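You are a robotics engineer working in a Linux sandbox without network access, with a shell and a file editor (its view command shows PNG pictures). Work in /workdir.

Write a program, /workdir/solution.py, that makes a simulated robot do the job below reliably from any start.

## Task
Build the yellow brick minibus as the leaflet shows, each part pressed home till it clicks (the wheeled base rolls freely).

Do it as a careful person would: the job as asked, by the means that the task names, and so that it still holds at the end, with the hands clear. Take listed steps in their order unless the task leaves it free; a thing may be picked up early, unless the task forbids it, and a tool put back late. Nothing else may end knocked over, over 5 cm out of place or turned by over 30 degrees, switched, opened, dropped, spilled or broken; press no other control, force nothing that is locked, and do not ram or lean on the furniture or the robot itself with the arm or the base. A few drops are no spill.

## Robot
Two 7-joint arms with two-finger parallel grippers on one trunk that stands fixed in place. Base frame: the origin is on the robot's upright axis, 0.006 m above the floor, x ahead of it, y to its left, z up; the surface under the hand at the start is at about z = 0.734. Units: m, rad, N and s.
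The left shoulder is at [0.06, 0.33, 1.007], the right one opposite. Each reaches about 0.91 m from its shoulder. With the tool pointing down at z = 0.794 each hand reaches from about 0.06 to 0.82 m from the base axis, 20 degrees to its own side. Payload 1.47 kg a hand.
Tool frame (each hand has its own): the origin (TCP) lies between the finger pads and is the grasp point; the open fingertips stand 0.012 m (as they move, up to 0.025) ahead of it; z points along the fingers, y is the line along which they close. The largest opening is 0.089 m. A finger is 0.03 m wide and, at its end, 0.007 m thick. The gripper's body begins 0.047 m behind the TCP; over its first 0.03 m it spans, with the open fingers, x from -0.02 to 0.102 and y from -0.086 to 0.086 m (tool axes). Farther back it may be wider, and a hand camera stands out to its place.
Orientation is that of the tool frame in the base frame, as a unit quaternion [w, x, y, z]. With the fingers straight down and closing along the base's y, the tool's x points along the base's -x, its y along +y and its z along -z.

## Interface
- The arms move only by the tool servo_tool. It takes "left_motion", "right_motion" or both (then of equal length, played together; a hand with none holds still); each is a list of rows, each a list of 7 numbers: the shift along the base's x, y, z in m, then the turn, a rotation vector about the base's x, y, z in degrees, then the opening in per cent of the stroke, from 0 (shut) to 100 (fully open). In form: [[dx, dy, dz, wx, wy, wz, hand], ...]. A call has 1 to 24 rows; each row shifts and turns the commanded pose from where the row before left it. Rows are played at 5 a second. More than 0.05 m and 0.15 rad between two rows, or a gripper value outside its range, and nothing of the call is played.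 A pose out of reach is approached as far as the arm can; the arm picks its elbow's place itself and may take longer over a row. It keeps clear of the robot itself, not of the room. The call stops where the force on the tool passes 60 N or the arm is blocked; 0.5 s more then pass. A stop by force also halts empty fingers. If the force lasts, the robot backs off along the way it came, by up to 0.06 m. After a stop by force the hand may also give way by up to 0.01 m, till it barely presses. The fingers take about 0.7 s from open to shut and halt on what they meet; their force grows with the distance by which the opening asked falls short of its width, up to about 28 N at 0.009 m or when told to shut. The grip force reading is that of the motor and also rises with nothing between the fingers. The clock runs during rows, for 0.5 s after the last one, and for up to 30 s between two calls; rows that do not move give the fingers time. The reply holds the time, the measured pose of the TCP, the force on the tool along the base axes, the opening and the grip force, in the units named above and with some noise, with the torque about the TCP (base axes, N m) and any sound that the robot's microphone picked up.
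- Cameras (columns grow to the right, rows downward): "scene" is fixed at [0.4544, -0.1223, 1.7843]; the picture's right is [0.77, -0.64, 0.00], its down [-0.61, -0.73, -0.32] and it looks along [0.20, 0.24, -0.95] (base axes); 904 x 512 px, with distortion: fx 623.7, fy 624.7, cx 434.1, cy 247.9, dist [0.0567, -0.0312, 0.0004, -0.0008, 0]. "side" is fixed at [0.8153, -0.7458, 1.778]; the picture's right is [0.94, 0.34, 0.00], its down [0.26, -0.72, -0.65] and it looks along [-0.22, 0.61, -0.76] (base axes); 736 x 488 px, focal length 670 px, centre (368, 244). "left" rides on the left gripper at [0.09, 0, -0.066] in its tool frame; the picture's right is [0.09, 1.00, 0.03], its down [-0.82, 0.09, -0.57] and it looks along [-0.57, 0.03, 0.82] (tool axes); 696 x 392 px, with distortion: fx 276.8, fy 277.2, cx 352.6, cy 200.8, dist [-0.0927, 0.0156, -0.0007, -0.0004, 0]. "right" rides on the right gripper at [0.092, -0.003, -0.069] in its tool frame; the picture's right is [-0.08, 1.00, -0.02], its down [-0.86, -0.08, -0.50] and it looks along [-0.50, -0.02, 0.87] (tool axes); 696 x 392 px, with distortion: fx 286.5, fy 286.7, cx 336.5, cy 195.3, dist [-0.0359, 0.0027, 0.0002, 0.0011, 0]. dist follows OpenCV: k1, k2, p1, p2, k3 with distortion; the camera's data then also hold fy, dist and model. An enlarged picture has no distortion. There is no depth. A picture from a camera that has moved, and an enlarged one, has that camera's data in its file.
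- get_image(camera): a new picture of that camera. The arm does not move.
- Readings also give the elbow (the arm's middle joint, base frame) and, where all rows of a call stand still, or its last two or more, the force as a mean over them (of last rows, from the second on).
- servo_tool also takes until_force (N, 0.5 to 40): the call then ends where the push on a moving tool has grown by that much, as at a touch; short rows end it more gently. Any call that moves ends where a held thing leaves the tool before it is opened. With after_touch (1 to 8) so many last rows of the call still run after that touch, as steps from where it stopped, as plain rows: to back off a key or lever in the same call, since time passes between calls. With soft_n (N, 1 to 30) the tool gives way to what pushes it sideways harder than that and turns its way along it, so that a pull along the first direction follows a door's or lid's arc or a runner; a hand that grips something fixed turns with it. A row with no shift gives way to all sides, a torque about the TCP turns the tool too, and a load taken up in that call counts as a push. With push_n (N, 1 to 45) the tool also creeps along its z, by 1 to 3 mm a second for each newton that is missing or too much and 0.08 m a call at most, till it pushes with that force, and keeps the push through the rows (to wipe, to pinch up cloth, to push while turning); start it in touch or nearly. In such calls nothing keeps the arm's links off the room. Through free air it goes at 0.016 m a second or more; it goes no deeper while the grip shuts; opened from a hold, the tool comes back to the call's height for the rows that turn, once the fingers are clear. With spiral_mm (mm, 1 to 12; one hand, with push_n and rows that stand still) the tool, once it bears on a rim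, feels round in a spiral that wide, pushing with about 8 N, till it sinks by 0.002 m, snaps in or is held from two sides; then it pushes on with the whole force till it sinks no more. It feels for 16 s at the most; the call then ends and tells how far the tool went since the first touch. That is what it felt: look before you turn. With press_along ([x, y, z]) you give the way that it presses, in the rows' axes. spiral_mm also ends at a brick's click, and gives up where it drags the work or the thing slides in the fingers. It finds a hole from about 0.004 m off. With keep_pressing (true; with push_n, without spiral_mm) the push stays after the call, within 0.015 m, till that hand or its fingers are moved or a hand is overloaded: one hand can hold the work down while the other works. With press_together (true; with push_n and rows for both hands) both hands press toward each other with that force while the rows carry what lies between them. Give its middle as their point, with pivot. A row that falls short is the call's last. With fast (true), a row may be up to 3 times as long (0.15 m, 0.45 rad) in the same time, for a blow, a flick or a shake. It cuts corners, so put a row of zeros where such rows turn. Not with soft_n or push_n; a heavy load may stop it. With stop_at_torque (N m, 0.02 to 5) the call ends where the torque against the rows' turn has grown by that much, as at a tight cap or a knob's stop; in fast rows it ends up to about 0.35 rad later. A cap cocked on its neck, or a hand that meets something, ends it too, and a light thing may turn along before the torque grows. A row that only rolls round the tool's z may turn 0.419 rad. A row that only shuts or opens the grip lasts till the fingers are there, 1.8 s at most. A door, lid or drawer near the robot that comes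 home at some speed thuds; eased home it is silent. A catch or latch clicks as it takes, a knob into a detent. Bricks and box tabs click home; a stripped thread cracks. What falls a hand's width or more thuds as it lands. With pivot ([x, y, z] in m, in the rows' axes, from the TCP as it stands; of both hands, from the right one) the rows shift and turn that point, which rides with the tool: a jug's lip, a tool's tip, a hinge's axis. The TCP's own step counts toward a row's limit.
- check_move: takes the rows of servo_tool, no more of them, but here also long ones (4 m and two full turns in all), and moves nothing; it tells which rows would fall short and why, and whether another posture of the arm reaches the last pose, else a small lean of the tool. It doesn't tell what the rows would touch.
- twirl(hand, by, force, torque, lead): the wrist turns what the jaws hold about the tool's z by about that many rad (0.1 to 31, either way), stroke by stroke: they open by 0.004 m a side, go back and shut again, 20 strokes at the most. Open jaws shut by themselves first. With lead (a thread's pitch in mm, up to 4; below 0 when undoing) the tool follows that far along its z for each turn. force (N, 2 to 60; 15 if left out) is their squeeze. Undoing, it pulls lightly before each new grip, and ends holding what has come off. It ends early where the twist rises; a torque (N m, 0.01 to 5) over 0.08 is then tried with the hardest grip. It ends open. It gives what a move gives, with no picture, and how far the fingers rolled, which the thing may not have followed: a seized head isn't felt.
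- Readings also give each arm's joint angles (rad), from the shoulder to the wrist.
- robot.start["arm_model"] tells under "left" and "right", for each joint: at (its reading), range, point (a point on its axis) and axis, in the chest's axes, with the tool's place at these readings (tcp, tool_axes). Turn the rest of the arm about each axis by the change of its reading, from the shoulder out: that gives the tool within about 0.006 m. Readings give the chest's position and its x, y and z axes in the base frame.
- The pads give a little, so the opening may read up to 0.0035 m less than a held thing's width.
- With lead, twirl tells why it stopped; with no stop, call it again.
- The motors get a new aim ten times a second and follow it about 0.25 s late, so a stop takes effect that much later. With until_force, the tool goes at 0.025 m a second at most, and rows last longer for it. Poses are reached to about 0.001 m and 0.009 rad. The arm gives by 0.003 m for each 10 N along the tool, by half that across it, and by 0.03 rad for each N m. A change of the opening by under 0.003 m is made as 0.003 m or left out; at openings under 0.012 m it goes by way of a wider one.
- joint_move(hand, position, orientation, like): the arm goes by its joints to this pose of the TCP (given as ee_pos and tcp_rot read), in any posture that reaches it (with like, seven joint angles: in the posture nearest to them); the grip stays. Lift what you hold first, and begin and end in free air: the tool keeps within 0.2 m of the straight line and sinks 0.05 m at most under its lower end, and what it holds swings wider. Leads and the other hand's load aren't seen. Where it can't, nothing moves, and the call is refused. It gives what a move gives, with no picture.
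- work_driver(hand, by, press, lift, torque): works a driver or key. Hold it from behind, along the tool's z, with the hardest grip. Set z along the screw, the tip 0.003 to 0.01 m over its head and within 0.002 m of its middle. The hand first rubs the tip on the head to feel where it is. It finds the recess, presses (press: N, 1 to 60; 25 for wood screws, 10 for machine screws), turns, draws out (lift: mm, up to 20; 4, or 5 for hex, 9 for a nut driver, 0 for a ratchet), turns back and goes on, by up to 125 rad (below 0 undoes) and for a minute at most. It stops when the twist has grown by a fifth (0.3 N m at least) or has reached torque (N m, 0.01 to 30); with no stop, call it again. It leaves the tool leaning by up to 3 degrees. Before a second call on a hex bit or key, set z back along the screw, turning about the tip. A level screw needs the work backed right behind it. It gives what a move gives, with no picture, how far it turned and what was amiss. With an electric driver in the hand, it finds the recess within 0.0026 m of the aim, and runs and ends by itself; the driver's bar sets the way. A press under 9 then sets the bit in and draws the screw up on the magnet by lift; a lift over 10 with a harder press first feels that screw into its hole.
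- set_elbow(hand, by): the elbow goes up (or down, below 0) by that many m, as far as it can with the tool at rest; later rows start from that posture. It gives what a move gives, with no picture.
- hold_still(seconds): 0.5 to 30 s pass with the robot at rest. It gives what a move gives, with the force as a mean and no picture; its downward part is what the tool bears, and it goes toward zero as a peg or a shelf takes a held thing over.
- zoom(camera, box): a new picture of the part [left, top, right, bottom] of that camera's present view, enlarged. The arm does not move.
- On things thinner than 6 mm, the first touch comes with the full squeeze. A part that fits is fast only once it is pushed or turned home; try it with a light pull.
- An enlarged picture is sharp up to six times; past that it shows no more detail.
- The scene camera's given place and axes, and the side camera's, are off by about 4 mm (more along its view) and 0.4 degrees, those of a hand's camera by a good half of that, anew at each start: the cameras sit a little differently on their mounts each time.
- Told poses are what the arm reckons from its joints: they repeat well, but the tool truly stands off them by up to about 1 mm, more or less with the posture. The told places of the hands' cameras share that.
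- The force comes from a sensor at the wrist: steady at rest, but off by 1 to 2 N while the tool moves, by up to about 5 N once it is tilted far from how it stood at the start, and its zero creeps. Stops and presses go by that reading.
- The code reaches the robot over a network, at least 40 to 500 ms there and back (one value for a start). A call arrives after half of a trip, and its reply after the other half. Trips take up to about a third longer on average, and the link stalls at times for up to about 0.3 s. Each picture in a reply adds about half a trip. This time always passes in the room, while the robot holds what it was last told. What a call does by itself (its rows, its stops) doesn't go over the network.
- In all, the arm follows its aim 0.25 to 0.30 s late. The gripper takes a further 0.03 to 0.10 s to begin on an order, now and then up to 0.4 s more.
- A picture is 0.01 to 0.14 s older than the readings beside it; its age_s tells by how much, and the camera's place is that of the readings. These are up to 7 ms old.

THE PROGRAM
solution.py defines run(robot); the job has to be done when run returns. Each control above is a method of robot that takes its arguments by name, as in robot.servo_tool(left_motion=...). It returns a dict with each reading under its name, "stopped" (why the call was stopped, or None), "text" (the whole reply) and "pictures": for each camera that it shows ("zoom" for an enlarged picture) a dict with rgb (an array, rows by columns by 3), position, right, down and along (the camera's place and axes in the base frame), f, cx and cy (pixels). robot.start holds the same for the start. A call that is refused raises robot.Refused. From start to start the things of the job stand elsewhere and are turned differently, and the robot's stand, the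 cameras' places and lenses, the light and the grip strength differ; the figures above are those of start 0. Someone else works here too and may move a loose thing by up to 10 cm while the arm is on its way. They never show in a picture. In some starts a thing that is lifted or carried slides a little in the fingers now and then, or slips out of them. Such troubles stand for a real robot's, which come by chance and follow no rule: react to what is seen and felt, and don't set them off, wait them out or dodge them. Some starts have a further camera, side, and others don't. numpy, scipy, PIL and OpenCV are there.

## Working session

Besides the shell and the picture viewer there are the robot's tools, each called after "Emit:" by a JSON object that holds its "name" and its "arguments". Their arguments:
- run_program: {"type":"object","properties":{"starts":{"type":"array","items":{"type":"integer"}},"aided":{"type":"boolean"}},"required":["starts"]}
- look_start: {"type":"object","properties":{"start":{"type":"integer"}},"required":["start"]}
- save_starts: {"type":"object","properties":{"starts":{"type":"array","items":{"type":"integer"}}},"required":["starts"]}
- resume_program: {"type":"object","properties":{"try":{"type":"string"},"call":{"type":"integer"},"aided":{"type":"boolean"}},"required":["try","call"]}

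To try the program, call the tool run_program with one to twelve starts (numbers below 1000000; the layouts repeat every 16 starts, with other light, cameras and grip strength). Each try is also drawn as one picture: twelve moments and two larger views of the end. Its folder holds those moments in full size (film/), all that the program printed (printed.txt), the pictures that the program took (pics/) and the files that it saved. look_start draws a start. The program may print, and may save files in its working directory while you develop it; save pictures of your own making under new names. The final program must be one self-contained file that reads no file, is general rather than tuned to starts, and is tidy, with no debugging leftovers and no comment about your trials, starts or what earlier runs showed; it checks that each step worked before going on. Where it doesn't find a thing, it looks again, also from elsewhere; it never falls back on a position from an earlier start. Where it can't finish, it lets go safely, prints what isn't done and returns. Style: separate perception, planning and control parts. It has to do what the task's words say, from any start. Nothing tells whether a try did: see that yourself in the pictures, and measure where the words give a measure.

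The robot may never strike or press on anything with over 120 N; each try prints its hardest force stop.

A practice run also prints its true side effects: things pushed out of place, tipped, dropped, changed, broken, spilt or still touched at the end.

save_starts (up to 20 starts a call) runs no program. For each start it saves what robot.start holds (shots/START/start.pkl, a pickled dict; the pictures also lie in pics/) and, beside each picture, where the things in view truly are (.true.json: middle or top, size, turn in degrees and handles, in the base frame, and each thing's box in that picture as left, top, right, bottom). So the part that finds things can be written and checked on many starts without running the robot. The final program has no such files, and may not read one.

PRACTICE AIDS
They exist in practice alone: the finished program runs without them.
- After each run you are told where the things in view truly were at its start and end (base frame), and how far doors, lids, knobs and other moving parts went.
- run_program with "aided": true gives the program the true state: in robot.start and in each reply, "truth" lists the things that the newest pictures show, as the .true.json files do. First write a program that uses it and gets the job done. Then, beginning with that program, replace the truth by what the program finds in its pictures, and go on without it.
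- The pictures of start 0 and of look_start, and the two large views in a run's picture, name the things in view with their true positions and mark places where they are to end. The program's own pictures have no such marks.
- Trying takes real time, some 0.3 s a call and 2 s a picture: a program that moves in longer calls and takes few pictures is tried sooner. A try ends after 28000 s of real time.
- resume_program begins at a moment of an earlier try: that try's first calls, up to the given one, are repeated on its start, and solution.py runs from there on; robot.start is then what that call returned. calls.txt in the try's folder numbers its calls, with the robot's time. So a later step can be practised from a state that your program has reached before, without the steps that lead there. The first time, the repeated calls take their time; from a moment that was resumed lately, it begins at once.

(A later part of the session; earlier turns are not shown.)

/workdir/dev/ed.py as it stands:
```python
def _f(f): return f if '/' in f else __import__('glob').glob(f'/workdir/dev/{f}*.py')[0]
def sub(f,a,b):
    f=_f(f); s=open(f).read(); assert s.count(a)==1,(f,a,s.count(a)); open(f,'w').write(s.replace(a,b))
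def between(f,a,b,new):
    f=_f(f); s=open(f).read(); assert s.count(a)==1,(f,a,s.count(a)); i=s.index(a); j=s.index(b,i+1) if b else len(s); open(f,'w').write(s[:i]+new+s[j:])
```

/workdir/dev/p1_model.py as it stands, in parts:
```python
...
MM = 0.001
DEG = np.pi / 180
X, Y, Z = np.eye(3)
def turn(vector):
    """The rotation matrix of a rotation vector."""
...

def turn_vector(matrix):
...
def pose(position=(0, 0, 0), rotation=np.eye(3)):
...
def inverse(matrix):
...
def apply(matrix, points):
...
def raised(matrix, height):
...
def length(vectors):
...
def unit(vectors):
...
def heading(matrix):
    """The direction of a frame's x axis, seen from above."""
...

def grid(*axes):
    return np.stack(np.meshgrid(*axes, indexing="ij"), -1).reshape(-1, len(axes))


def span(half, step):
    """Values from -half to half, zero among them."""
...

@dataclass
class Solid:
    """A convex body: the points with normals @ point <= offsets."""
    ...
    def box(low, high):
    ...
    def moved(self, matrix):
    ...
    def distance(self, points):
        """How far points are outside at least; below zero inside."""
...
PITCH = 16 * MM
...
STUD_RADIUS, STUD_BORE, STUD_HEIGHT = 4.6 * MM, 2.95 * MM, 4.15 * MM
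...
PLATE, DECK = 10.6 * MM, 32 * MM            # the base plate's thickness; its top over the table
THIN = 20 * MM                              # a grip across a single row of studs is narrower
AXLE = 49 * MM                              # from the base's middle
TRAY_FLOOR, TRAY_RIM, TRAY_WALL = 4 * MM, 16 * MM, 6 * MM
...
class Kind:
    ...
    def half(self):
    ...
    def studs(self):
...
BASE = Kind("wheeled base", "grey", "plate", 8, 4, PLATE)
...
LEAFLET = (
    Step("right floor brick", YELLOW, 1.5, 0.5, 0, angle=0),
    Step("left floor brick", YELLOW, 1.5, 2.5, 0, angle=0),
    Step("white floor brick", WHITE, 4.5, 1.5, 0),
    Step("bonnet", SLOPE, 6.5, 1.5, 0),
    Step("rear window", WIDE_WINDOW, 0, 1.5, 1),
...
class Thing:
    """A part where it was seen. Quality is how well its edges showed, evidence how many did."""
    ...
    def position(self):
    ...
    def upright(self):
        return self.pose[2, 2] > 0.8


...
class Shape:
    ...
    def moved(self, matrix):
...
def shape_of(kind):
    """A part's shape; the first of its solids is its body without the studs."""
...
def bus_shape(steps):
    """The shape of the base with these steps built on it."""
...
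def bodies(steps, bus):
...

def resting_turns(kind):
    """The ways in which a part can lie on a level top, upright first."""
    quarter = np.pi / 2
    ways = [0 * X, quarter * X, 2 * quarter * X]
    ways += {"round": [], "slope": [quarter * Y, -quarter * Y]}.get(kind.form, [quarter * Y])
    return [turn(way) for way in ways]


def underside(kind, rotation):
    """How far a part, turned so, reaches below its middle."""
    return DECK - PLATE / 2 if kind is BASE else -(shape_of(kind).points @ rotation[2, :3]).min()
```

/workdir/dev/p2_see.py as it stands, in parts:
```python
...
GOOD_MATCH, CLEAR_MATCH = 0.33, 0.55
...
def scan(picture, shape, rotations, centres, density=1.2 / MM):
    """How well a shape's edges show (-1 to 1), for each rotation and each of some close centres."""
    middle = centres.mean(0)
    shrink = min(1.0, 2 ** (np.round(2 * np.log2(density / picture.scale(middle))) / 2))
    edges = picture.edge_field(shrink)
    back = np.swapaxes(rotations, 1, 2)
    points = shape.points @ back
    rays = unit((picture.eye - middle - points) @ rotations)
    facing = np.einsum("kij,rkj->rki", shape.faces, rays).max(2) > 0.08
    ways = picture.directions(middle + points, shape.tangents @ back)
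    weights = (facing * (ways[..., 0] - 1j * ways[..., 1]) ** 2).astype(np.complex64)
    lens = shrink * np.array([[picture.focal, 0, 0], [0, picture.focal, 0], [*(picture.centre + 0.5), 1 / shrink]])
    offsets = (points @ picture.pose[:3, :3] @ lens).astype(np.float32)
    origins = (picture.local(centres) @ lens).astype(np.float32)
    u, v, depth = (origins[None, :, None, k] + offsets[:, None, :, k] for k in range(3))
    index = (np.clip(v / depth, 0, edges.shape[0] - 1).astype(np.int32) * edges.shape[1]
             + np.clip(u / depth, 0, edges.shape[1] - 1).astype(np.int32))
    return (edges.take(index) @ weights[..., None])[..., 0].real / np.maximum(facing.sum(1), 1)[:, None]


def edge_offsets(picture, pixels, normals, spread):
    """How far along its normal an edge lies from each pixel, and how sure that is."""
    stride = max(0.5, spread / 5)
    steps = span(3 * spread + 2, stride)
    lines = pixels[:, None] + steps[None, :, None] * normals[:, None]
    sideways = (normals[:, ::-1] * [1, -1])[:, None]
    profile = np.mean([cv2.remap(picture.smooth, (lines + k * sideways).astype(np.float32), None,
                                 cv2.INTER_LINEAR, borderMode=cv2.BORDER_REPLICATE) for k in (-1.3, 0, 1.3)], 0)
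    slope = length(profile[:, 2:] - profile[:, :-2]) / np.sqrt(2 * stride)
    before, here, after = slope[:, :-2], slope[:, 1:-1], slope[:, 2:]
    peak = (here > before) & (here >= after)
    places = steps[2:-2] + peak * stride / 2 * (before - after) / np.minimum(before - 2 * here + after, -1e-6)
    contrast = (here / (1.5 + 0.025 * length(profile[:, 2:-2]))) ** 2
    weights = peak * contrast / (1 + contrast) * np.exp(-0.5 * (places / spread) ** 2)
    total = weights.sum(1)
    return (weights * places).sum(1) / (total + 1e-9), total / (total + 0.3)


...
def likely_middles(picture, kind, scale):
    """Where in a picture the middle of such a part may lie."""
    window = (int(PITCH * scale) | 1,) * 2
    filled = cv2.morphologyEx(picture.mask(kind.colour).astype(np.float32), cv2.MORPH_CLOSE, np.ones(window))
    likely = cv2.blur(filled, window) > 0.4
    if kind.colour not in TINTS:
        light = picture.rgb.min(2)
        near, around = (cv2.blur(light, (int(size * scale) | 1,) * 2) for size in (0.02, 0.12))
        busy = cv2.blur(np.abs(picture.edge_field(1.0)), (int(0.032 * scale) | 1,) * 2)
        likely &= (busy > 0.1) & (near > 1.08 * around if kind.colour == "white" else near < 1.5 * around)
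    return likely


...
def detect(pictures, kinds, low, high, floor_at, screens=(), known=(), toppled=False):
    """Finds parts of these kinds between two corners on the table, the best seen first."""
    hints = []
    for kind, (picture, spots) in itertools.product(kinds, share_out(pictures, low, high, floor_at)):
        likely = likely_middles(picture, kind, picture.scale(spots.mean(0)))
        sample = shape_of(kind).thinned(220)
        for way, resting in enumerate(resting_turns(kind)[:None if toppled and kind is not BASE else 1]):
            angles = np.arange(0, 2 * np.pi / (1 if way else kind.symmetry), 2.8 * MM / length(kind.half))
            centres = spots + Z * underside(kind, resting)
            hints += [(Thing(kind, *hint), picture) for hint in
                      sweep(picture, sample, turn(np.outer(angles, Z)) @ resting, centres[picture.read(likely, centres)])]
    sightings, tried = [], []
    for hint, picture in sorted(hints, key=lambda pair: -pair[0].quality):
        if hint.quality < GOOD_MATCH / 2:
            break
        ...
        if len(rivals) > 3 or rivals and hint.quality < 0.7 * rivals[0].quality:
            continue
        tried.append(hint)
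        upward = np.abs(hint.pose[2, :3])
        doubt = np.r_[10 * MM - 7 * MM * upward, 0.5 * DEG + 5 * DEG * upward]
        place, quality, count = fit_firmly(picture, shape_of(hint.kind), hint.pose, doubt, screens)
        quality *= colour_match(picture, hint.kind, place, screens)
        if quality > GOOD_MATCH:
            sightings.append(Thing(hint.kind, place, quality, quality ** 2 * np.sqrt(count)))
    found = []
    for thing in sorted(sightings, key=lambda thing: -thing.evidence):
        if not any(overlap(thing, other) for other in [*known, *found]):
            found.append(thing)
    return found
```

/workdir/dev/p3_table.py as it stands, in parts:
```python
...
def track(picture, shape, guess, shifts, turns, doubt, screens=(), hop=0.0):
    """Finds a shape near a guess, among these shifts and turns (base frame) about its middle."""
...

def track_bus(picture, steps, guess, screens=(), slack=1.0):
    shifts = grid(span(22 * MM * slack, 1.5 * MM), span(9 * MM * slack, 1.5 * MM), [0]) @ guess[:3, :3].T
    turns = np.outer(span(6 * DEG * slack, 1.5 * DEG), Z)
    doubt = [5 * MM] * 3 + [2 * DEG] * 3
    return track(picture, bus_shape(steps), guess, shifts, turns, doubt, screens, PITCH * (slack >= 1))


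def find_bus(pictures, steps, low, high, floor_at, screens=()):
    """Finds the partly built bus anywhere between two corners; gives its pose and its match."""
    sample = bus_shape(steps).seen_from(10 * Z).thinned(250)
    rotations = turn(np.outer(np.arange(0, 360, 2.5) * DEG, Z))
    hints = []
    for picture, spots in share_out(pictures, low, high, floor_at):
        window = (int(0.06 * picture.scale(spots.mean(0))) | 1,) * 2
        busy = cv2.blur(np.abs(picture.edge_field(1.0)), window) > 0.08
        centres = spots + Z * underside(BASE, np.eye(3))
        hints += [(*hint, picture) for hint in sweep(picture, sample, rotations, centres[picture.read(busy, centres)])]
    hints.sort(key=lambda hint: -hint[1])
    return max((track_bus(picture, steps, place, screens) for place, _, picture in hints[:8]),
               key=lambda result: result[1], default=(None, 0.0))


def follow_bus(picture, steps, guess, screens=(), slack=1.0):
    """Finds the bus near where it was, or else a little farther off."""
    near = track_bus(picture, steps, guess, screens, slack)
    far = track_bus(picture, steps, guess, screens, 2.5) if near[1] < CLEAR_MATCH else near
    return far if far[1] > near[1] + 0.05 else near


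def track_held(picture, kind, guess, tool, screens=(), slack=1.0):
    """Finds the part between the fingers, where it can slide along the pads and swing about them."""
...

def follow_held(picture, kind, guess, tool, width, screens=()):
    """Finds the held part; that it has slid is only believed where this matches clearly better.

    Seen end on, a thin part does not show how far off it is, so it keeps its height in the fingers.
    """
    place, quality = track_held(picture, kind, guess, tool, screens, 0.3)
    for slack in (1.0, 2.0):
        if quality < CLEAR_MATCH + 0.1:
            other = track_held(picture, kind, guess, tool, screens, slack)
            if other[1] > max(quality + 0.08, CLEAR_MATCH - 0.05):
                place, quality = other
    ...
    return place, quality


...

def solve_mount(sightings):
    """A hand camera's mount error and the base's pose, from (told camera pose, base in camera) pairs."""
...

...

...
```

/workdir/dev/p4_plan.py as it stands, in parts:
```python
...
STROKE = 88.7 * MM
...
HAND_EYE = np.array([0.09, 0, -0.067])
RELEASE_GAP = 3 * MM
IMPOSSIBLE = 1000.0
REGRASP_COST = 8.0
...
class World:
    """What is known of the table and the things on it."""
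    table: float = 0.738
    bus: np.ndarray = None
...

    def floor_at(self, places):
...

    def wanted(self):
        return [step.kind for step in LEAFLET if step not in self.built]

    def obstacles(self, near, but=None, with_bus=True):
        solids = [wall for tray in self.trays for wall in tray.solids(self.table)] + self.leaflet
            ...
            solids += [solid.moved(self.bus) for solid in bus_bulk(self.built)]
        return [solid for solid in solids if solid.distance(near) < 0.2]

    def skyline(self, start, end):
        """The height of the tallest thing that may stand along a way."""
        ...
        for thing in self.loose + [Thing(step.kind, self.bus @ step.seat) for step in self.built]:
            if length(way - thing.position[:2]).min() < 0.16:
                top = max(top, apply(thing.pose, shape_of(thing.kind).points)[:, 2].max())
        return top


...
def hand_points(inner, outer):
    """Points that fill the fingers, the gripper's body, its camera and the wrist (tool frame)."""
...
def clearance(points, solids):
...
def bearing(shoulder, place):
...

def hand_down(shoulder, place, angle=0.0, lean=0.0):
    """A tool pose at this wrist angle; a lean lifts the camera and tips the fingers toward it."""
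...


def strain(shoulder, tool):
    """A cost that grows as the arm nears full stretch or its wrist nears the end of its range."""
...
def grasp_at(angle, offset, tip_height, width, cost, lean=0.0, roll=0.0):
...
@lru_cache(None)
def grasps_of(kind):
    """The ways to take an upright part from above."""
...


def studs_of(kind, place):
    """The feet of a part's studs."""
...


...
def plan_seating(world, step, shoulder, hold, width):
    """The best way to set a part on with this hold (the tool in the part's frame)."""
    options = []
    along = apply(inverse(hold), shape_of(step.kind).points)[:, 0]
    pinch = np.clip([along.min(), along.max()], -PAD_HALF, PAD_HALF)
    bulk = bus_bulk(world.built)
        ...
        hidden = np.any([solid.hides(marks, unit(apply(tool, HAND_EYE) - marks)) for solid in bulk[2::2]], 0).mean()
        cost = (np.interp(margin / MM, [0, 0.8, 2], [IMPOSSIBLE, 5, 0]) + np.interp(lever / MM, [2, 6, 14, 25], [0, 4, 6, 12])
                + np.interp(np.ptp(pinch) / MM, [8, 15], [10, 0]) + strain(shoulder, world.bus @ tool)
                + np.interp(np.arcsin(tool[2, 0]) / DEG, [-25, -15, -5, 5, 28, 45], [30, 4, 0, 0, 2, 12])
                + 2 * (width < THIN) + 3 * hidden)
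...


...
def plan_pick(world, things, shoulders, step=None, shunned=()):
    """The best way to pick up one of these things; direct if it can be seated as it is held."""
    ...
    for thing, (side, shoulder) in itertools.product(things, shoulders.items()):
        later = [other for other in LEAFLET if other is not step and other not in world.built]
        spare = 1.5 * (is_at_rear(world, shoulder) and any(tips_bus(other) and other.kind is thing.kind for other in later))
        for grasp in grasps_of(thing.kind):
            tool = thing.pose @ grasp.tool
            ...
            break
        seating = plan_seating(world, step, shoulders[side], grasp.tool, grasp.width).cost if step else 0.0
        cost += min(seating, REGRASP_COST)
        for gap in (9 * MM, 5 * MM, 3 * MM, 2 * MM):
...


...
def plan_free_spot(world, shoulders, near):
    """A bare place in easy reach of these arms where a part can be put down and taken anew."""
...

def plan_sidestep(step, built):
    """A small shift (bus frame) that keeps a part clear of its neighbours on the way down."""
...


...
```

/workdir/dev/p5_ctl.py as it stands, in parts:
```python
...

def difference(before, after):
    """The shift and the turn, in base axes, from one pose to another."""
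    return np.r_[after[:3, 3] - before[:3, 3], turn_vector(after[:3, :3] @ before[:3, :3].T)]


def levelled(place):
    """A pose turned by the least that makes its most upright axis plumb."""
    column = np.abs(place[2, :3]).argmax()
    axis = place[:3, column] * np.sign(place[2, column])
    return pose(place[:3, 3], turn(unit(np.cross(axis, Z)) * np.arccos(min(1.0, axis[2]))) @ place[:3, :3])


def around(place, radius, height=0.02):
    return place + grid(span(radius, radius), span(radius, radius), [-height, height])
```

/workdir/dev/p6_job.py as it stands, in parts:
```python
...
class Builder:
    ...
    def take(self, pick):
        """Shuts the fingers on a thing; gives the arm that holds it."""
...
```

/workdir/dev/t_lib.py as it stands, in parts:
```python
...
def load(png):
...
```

```bash
cd /workdir/dev
python3 - <<'E'
from ed import *
# ---- p1
sub('p1','''THIN = 20 * MM                              # a grip across a single row of studs is narrower
''','')
sub('p1','''        return self.pose[2, 2] > 0.8
''','''        return self.pose[2, 2] > np.cos(10 * DEG)

    @property
    def points(self):
        return apply(self.pose, shape_of(self.kind).points)
''')
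between('p1','def resting_turns','def underside','''def resting_turns(kind):
    """The ways in which a part can lie on a level top, upright first."""
    ways = [0 * X, 90 * X, 180 * X] + {"round": [], "slope": [90 * Y, -90 * Y, -139.5 * X]}.get(kind.form, [90 * Y])
    return [turn(way * DEG) for way in ways]


''')
sub('p1','''def grid(*axes):''','''def difference(before, after):
    """The shift and the turn, in base axes, from one pose to another."""
    return np.r_[after[:3, 3] - before[:3, 3], turn_vector(after[:3, :3] @ before[:3, :3].T)]


def levelled(place, most=6 * DEG):
    """A pose turned so that its most upright axis is plumb, if that takes no more than this angle."""
    column = np.abs(place[2, :3]).argmax()
    axis = place[:3, column] * np.sign(place[2, column])
    tilt = np.arccos(min(1.0, axis[2]))
    return pose(place[:3, 3], turn(unit(np.cross(axis, Z)) * tilt) @ place[:3, :3]) if tilt <= most else place


def grid(*axes):''')
between('p5','\n\ndef difference','','\n\n')
sub('p1','''@dataclass
class Solid:''','''def around(point, radius, height=0.02):
    return point + grid(span(radius, radius), span(radius, radius), [-height, height])


@dataclass
class Solid:''')
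# ---- p2
between('p2','    u, v, depth = (origins','\n\n\ndef edge_offsets','''    scores = []
    batch = max(1, 50000 // (len(centres) * len(shape.points)))
    for some in (slice(first, first + batch) for first in range(0, len(rotations), batch)):
        u, v, depth = (origins[None, :, None, k] + offsets[some, None, :, k] for k in range(3))
        index = (np.clip(v / depth, 0, edges.shape[0] - 1).astype(np.int32) * edges.shape[1]
                 + np.clip(u / depth, 0, edges.shape[1] - 1).astype(np.int32))
        scores.append((edges.take(index) @ weights[some, :, None])[..., 0].real)
    return np.vstack(scores) / np.maximum(facing.sum(1), 1)[:, None]''')
sub('p2','''        likely &= (busy > 0.1) & (near > 1.08 * around if kind.colour == "white" else near < 1.5 * around)''','''        likely &= (busy > 0.1) & (near > 1.08 * far)''')
sub('p2','near, around = (','near, far = (')
sub('p2','[:None if toppled and kind is not BASE else 1]','[:None if toppled else 1]')
sub('p2','sightings.append(Thing(hint.kind, place, quality','sightings.append(Thing(hint.kind, levelled(place), quality')
# ---- p3
between('p3','def track_bus','def find_bus','''def track_bus(picture, steps, guess, screens=(), slack=1.0, depth=0.0):
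    """Finds the bus near a guess; it rolls along more readily than it shifts sideways."""
    shifts = grid(span(22 * MM * slack, 1.5 * MM), span(9 * MM * slack, 1.5 * MM), span(depth, 3 * MM))
    turns = np.outer(span(6 * DEG * slack, 1.5 * DEG), Z)
    doubt = [5 * MM] * 3 + [2 * DEG] * 3
    return track(picture, bus_shape(steps), guess, shifts @ guess[:3, :3].T, turns, doubt, screens, PITCH * (slack >= 1))


''')
sub('p3','track_bus(picture, steps, guess, screens, 2.5) if','track_bus(picture, steps, guess, screens, 2.5, 3 * MM) if')
between('p3','def follow_held','def solve_mount','''def follow_held(picture, kind, guess, tool, screens=()):
    """Finds the held part; that it has slid is only believed where this matches clearly better."""
    place, quality = track_held(picture, kind, guess, tool, screens, 0.3)
    for slack in (1.0, 2.0):
        if quality < CLEAR_MATCH + 0.1:
            other = track_held(picture, kind, guess, tool, screens, slack)
            if other[1] > max(quality + 0.08, CLEAR_MATCH - 0.05):
                place, quality = other
    return place, quality


def track_part(picture, thing, screens=(), hop=PITCH):
    """Finds a part within a few millimetres of where it should be, by its edges alone."""
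    shifts = grid(span(7.5 * MM, 1.5 * MM), span(7.5 * MM, 1.5 * MM), span(2 * MM, 2 * MM))
    turns = np.outer(span(9 * DEG, 3 * DEG), Z)
    return Thing(thing.kind, *track(picture, shape_of(thing.kind), thing.pose, shifts, turns,
                                    [3 * MM] * 3 + [2 * DEG] * 3, screens, hop))


def track_seated(picture, step, built, bus, screens=()):
    """Finds a part on its seat or on the studs round it."""
    screens = [*screens, *bodies([other for other in built if other is not step], bus)]
    shifts = np.outer(np.arange(0, 5, 0.7) * MM, Z)
    near = Thing(step.kind, *track(picture, shape_of(step.kind), bus @ step.seat, shifts, np.zeros((1, 3)),
                                   [2 * MM] * 3 + [2 * DEG] * 3, screens))
    far = track_part(picture, Thing(step.kind, raised(bus @ step.seat, STUD_HEIGHT)), screens, hop=0.0)
    return far if far.quality > near.quality + 0.05 else near


''')
E
grep -n 'THIN' p*.py
```

```text
p4_plan.py:232:                + 2 * (width < THIN) + 3 * hidden)
p6_job.py:271:            if self.sight(arm, step)[2] < STUD_HEIGHT or bus_came_along or arm.width < THIN:
p6_job.py:276:            if height < STUD_HEIGHT - (1.0 if arm.width < THIN else 0.4) * MM:
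```

```bash
cd /workdir/dev; python3 - <<'E'
from ed import *
sub('p4','''RELEASE_GAP = 3 * MM
''','''HAND_GAZE = np.array([-0.38, 0, 0.925])    # a line of sight that passes well clear of the fingers
RELEASE_GAP = 2 * MM
BACK_LEAN, FORE_LEAN = -28 * DEG, 60 * DEG  # as far as the hand can lean near the table
''')
sub('p4','table: float = 0.738','table: float = 0.74')
between('p4','    def wanted(self)','    def obstacles','''    def steps_left(self):
        return [step for step in LEAFLET if step not in self.built]

    def missing(self):
        """The kinds of part of which more are needed than were found."""
        needed, found = [step.kind for step in self.steps_left()], [thing.kind for thing in self.loose]
        return [kind for kind in dict.fromkeys(needed) if needed.count(kind) > found.count(kind)]

    def note_missing(self, things):
        """Adds those of these things that were missing."""
        for thing in things:
            if thing.kind in self.missing():
                self.loose.append(thing)

    def known(self):
        return [Thing(BASE, self.bus), *self.loose]

    def in_the_way(self):
        """The loose parts that lie on the bus or stand close by it."""
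        room = Solid.box(-BASE.half - [0.02, 0.02, -PLATE], BASE.half + [0.02, 0.02, 0.2]).moved(self.bus)
        return [thing for thing in self.loose if room.distance(thing.points).min() < 0]

''')
sub('p4','def skyline(self, start, end):','def skyline(self, start, end, breadth=0.16):')
sub('p4','''.min() < 0.16:
                top = max(top, apply(thing.pose, shape_of(thing.kind).points)[:, 2].max())''','''.min() < breadth:
                top = max(top, thing.points[:, 2].max())''')
sub('p4','if solid.distance(near) < 0.2]','if solid.distance(near) < 0.25]')
sub('p4','''def hand_down(shoulder''','''def lean_of(tool):
    return np.arcsin(np.clip(tool[2, 0], -1, 1))


def hand_down(shoulder''')
sub('p4','def grasps_of(kind):','def upright_grasps(kind):')
sub('p4','''def studs_of(kind''','''def toppled_grasps(thing):
    """The ways to take a part that is not upright. A hand that leans back can then turn its studs up."""
    kind, (along, across, studs) = thing.kind, thing.pose[:3, :3].T
    pinches = [(unit(np.cross(Z + 1e-3 * X, studs)), 0)] if kind.form == "round" else [(along, 0), (across, 1)]
    bottom, top = (extreme(thing.points[:, 2]) - thing.position[2] for extreme in (min, max))
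    grasps = []
    for axis, number in [pinch for pinch in pinches + [(studs, 2)] if abs(pinch[0][2]) < 0.6]:
        extra = STUD_HEIGHT * (number == 2)
        frame = inverse(thing.pose) @ pose(thing.position + extra / 2 * studs, turn(Z * np.arctan2(-axis[0], axis[1])))
        for angle, offset, depth, lean in itertools.product((0, np.pi), span(14 * MM, 7 * MM), (24 * MM, 11 * MM),
                                                            (BACK_LEAN, 0, 14 * DEG, 26 * DEG, 38 * DEG)):
            if kind.form == "round" and depth < kind.half[0] and extra == 0:
                continue
            grasp = grasp_at(angle, offset, max(bottom + 2 * MM, top - depth), 2 * kind.half[number] + extra,
                             150 * abs(offset) + 0.02 / depth + 500 * extra + 10 * abs(axis[2]), lean)
            grasp.tool = frame @ grasp.tool
            turns_up = lean < 0 and extra == 0 and studs[2] < 0.7 and (frame[2, :3] @ turn(Z * angle))[0] > -0.1
            grasp.cost += 0 if turns_up else REGRASP_COST + IMPOSSIBLE * (lean < 0)
            grasps.append(grasp)
    return grasps


def studs_of(kind''')
sub('p4','''    """The best way to set a part on with this hold (the tool in the part's frame)."""''','''    """The best way to set a part on with this hold (the tool in the part's frame).

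    A hold across a single row of studs will not do: the camera cannot tell how far off the part is.
    """''')
sub('p4','np.interp(np.arcsin(tool[2, 0]) / DEG,','np.interp(lean_of(tool) / DEG,')
sub('p4','+ 2 * (width < THIN) + 3 * hidden)','+ IMPOSSIBLE * (width < 1.5 * PITCH) + 3 * hidden)')
sub('p4','[0, 0.8, 2], [IMPOSSIBLE, 5, 0]','[0, 0.6, 1.4, 3], [IMPOSSIBLE, 5, 0.5, 0]')
sub('p4','''        later = [other for other in LEAFLET if other is not step and other not in world.built]
        spare = 1.5 *''','''        later = [other for other in world.steps_left() if other is not step]
        spare = 3 *''')
sub('p4','for grasp in grasps_of(thing.kind):','for grasp in upright_grasps(thing.kind) if thing.upright else toppled_grasps(thing):')
sub('p4','''        seating = plan_seating(world, step, shoulders[side], grasp.tool, grasp.width).cost if step else 0.0
''','''        seating = REGRASP_COST
        if step and thing.upright:
            seating = plan_seating(world, step, shoulders[side], grasp.tool, grasp.width).cost
''')
sub('p4','''def plan_sidestep''','''def plan_staging(world, shoulders, side, tool, load, step):
    """The pose in which the held part is put down on the bare table, so that it is best taken anew.

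    It is put down flat; a toppled part that was taken leaning back is turned up by a quarter.
    """
    shoulder = shoulders[side]
    parts = [tool @ pose(rotation=turn(Y * (lean - lean_of(tool)))) @ load.pose for lean in np.linspace(BACK_LEAN, FORE_LEAN, 89)]
    part = parts[-1] if lean_of(tool) < 0.9 * BACK_LEAN else max(parts, key=lambda part: np.abs(part[2, :3]).max())
    options = []
    for takers, angle in itertools.product(([shoulder], shoulders.values()), span(90 * DEG, 30 * DEG)):
        spot = plan_free_spot(world, takers, tool[:3, 3])
        swing = turn(Z * (bearing(shoulder, spot) + angle - heading(tool)))
        place = pose([*spot, world.table + underside(load.kind, part)], swing @ part[:3, :3])
        hand = place @ inverse(load.pose)
        margin = clearance(apply(hand, hand_points(0, STROKE)), world.obstacles(hand[:3, 3]))
        pick = plan_pick(world, [Thing(load.kind, levelled(place))], shoulders, step)
        options.append((strain(shoulder, hand) + np.interp(margin, [0, 0.02], [50, 0]) + length(spot - tool[:2, 3])
                        + (pick.cost + REGRASP_COST * (not pick.direct) if pick else IMPOSSIBLE), place))
    return min(options, key=lambda option: option[0])[1]


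def plan_view(shoulders, point, distance, angle):
    """The arm and the tool pose from which a hand's camera best looks at a point, at this wrist angle."""
    options = []
    for (side, shoulder), lean in itertools.product(shoulders.items(), (0, 15 * DEG, 30 * DEG)):
        tool = hand_down(shoulder, point, angle, lean) @ pose(-HAND_EYE - distance * HAND_GAZE)
        options.append((strain(shoulder, tool) + lean + length(point - shoulder), side, tool))
    return min(options, key=lambda option: option[0])[1:]


def plan_search(world, near):
    """Places on the table that are looked at for a lost part, those near a point first."""
    middles = np.array([world.bus[:2, 3]] + [tray.pose[:2, 3] for tray in world.trays])
    places = world.bus[:2, 3] + grid(np.arange(3) * 0.16, span(0.54, 0.18))
    places = places[(length(places[:, None] - middles).min(1) < 0.25) | (len(world.trays) < 2)]
    return sorted(np.c_[places, world.floor_at(places)], key=lambda place: length(place - near))


def plan_sidestep''')
E
```

```text
(no output)
```

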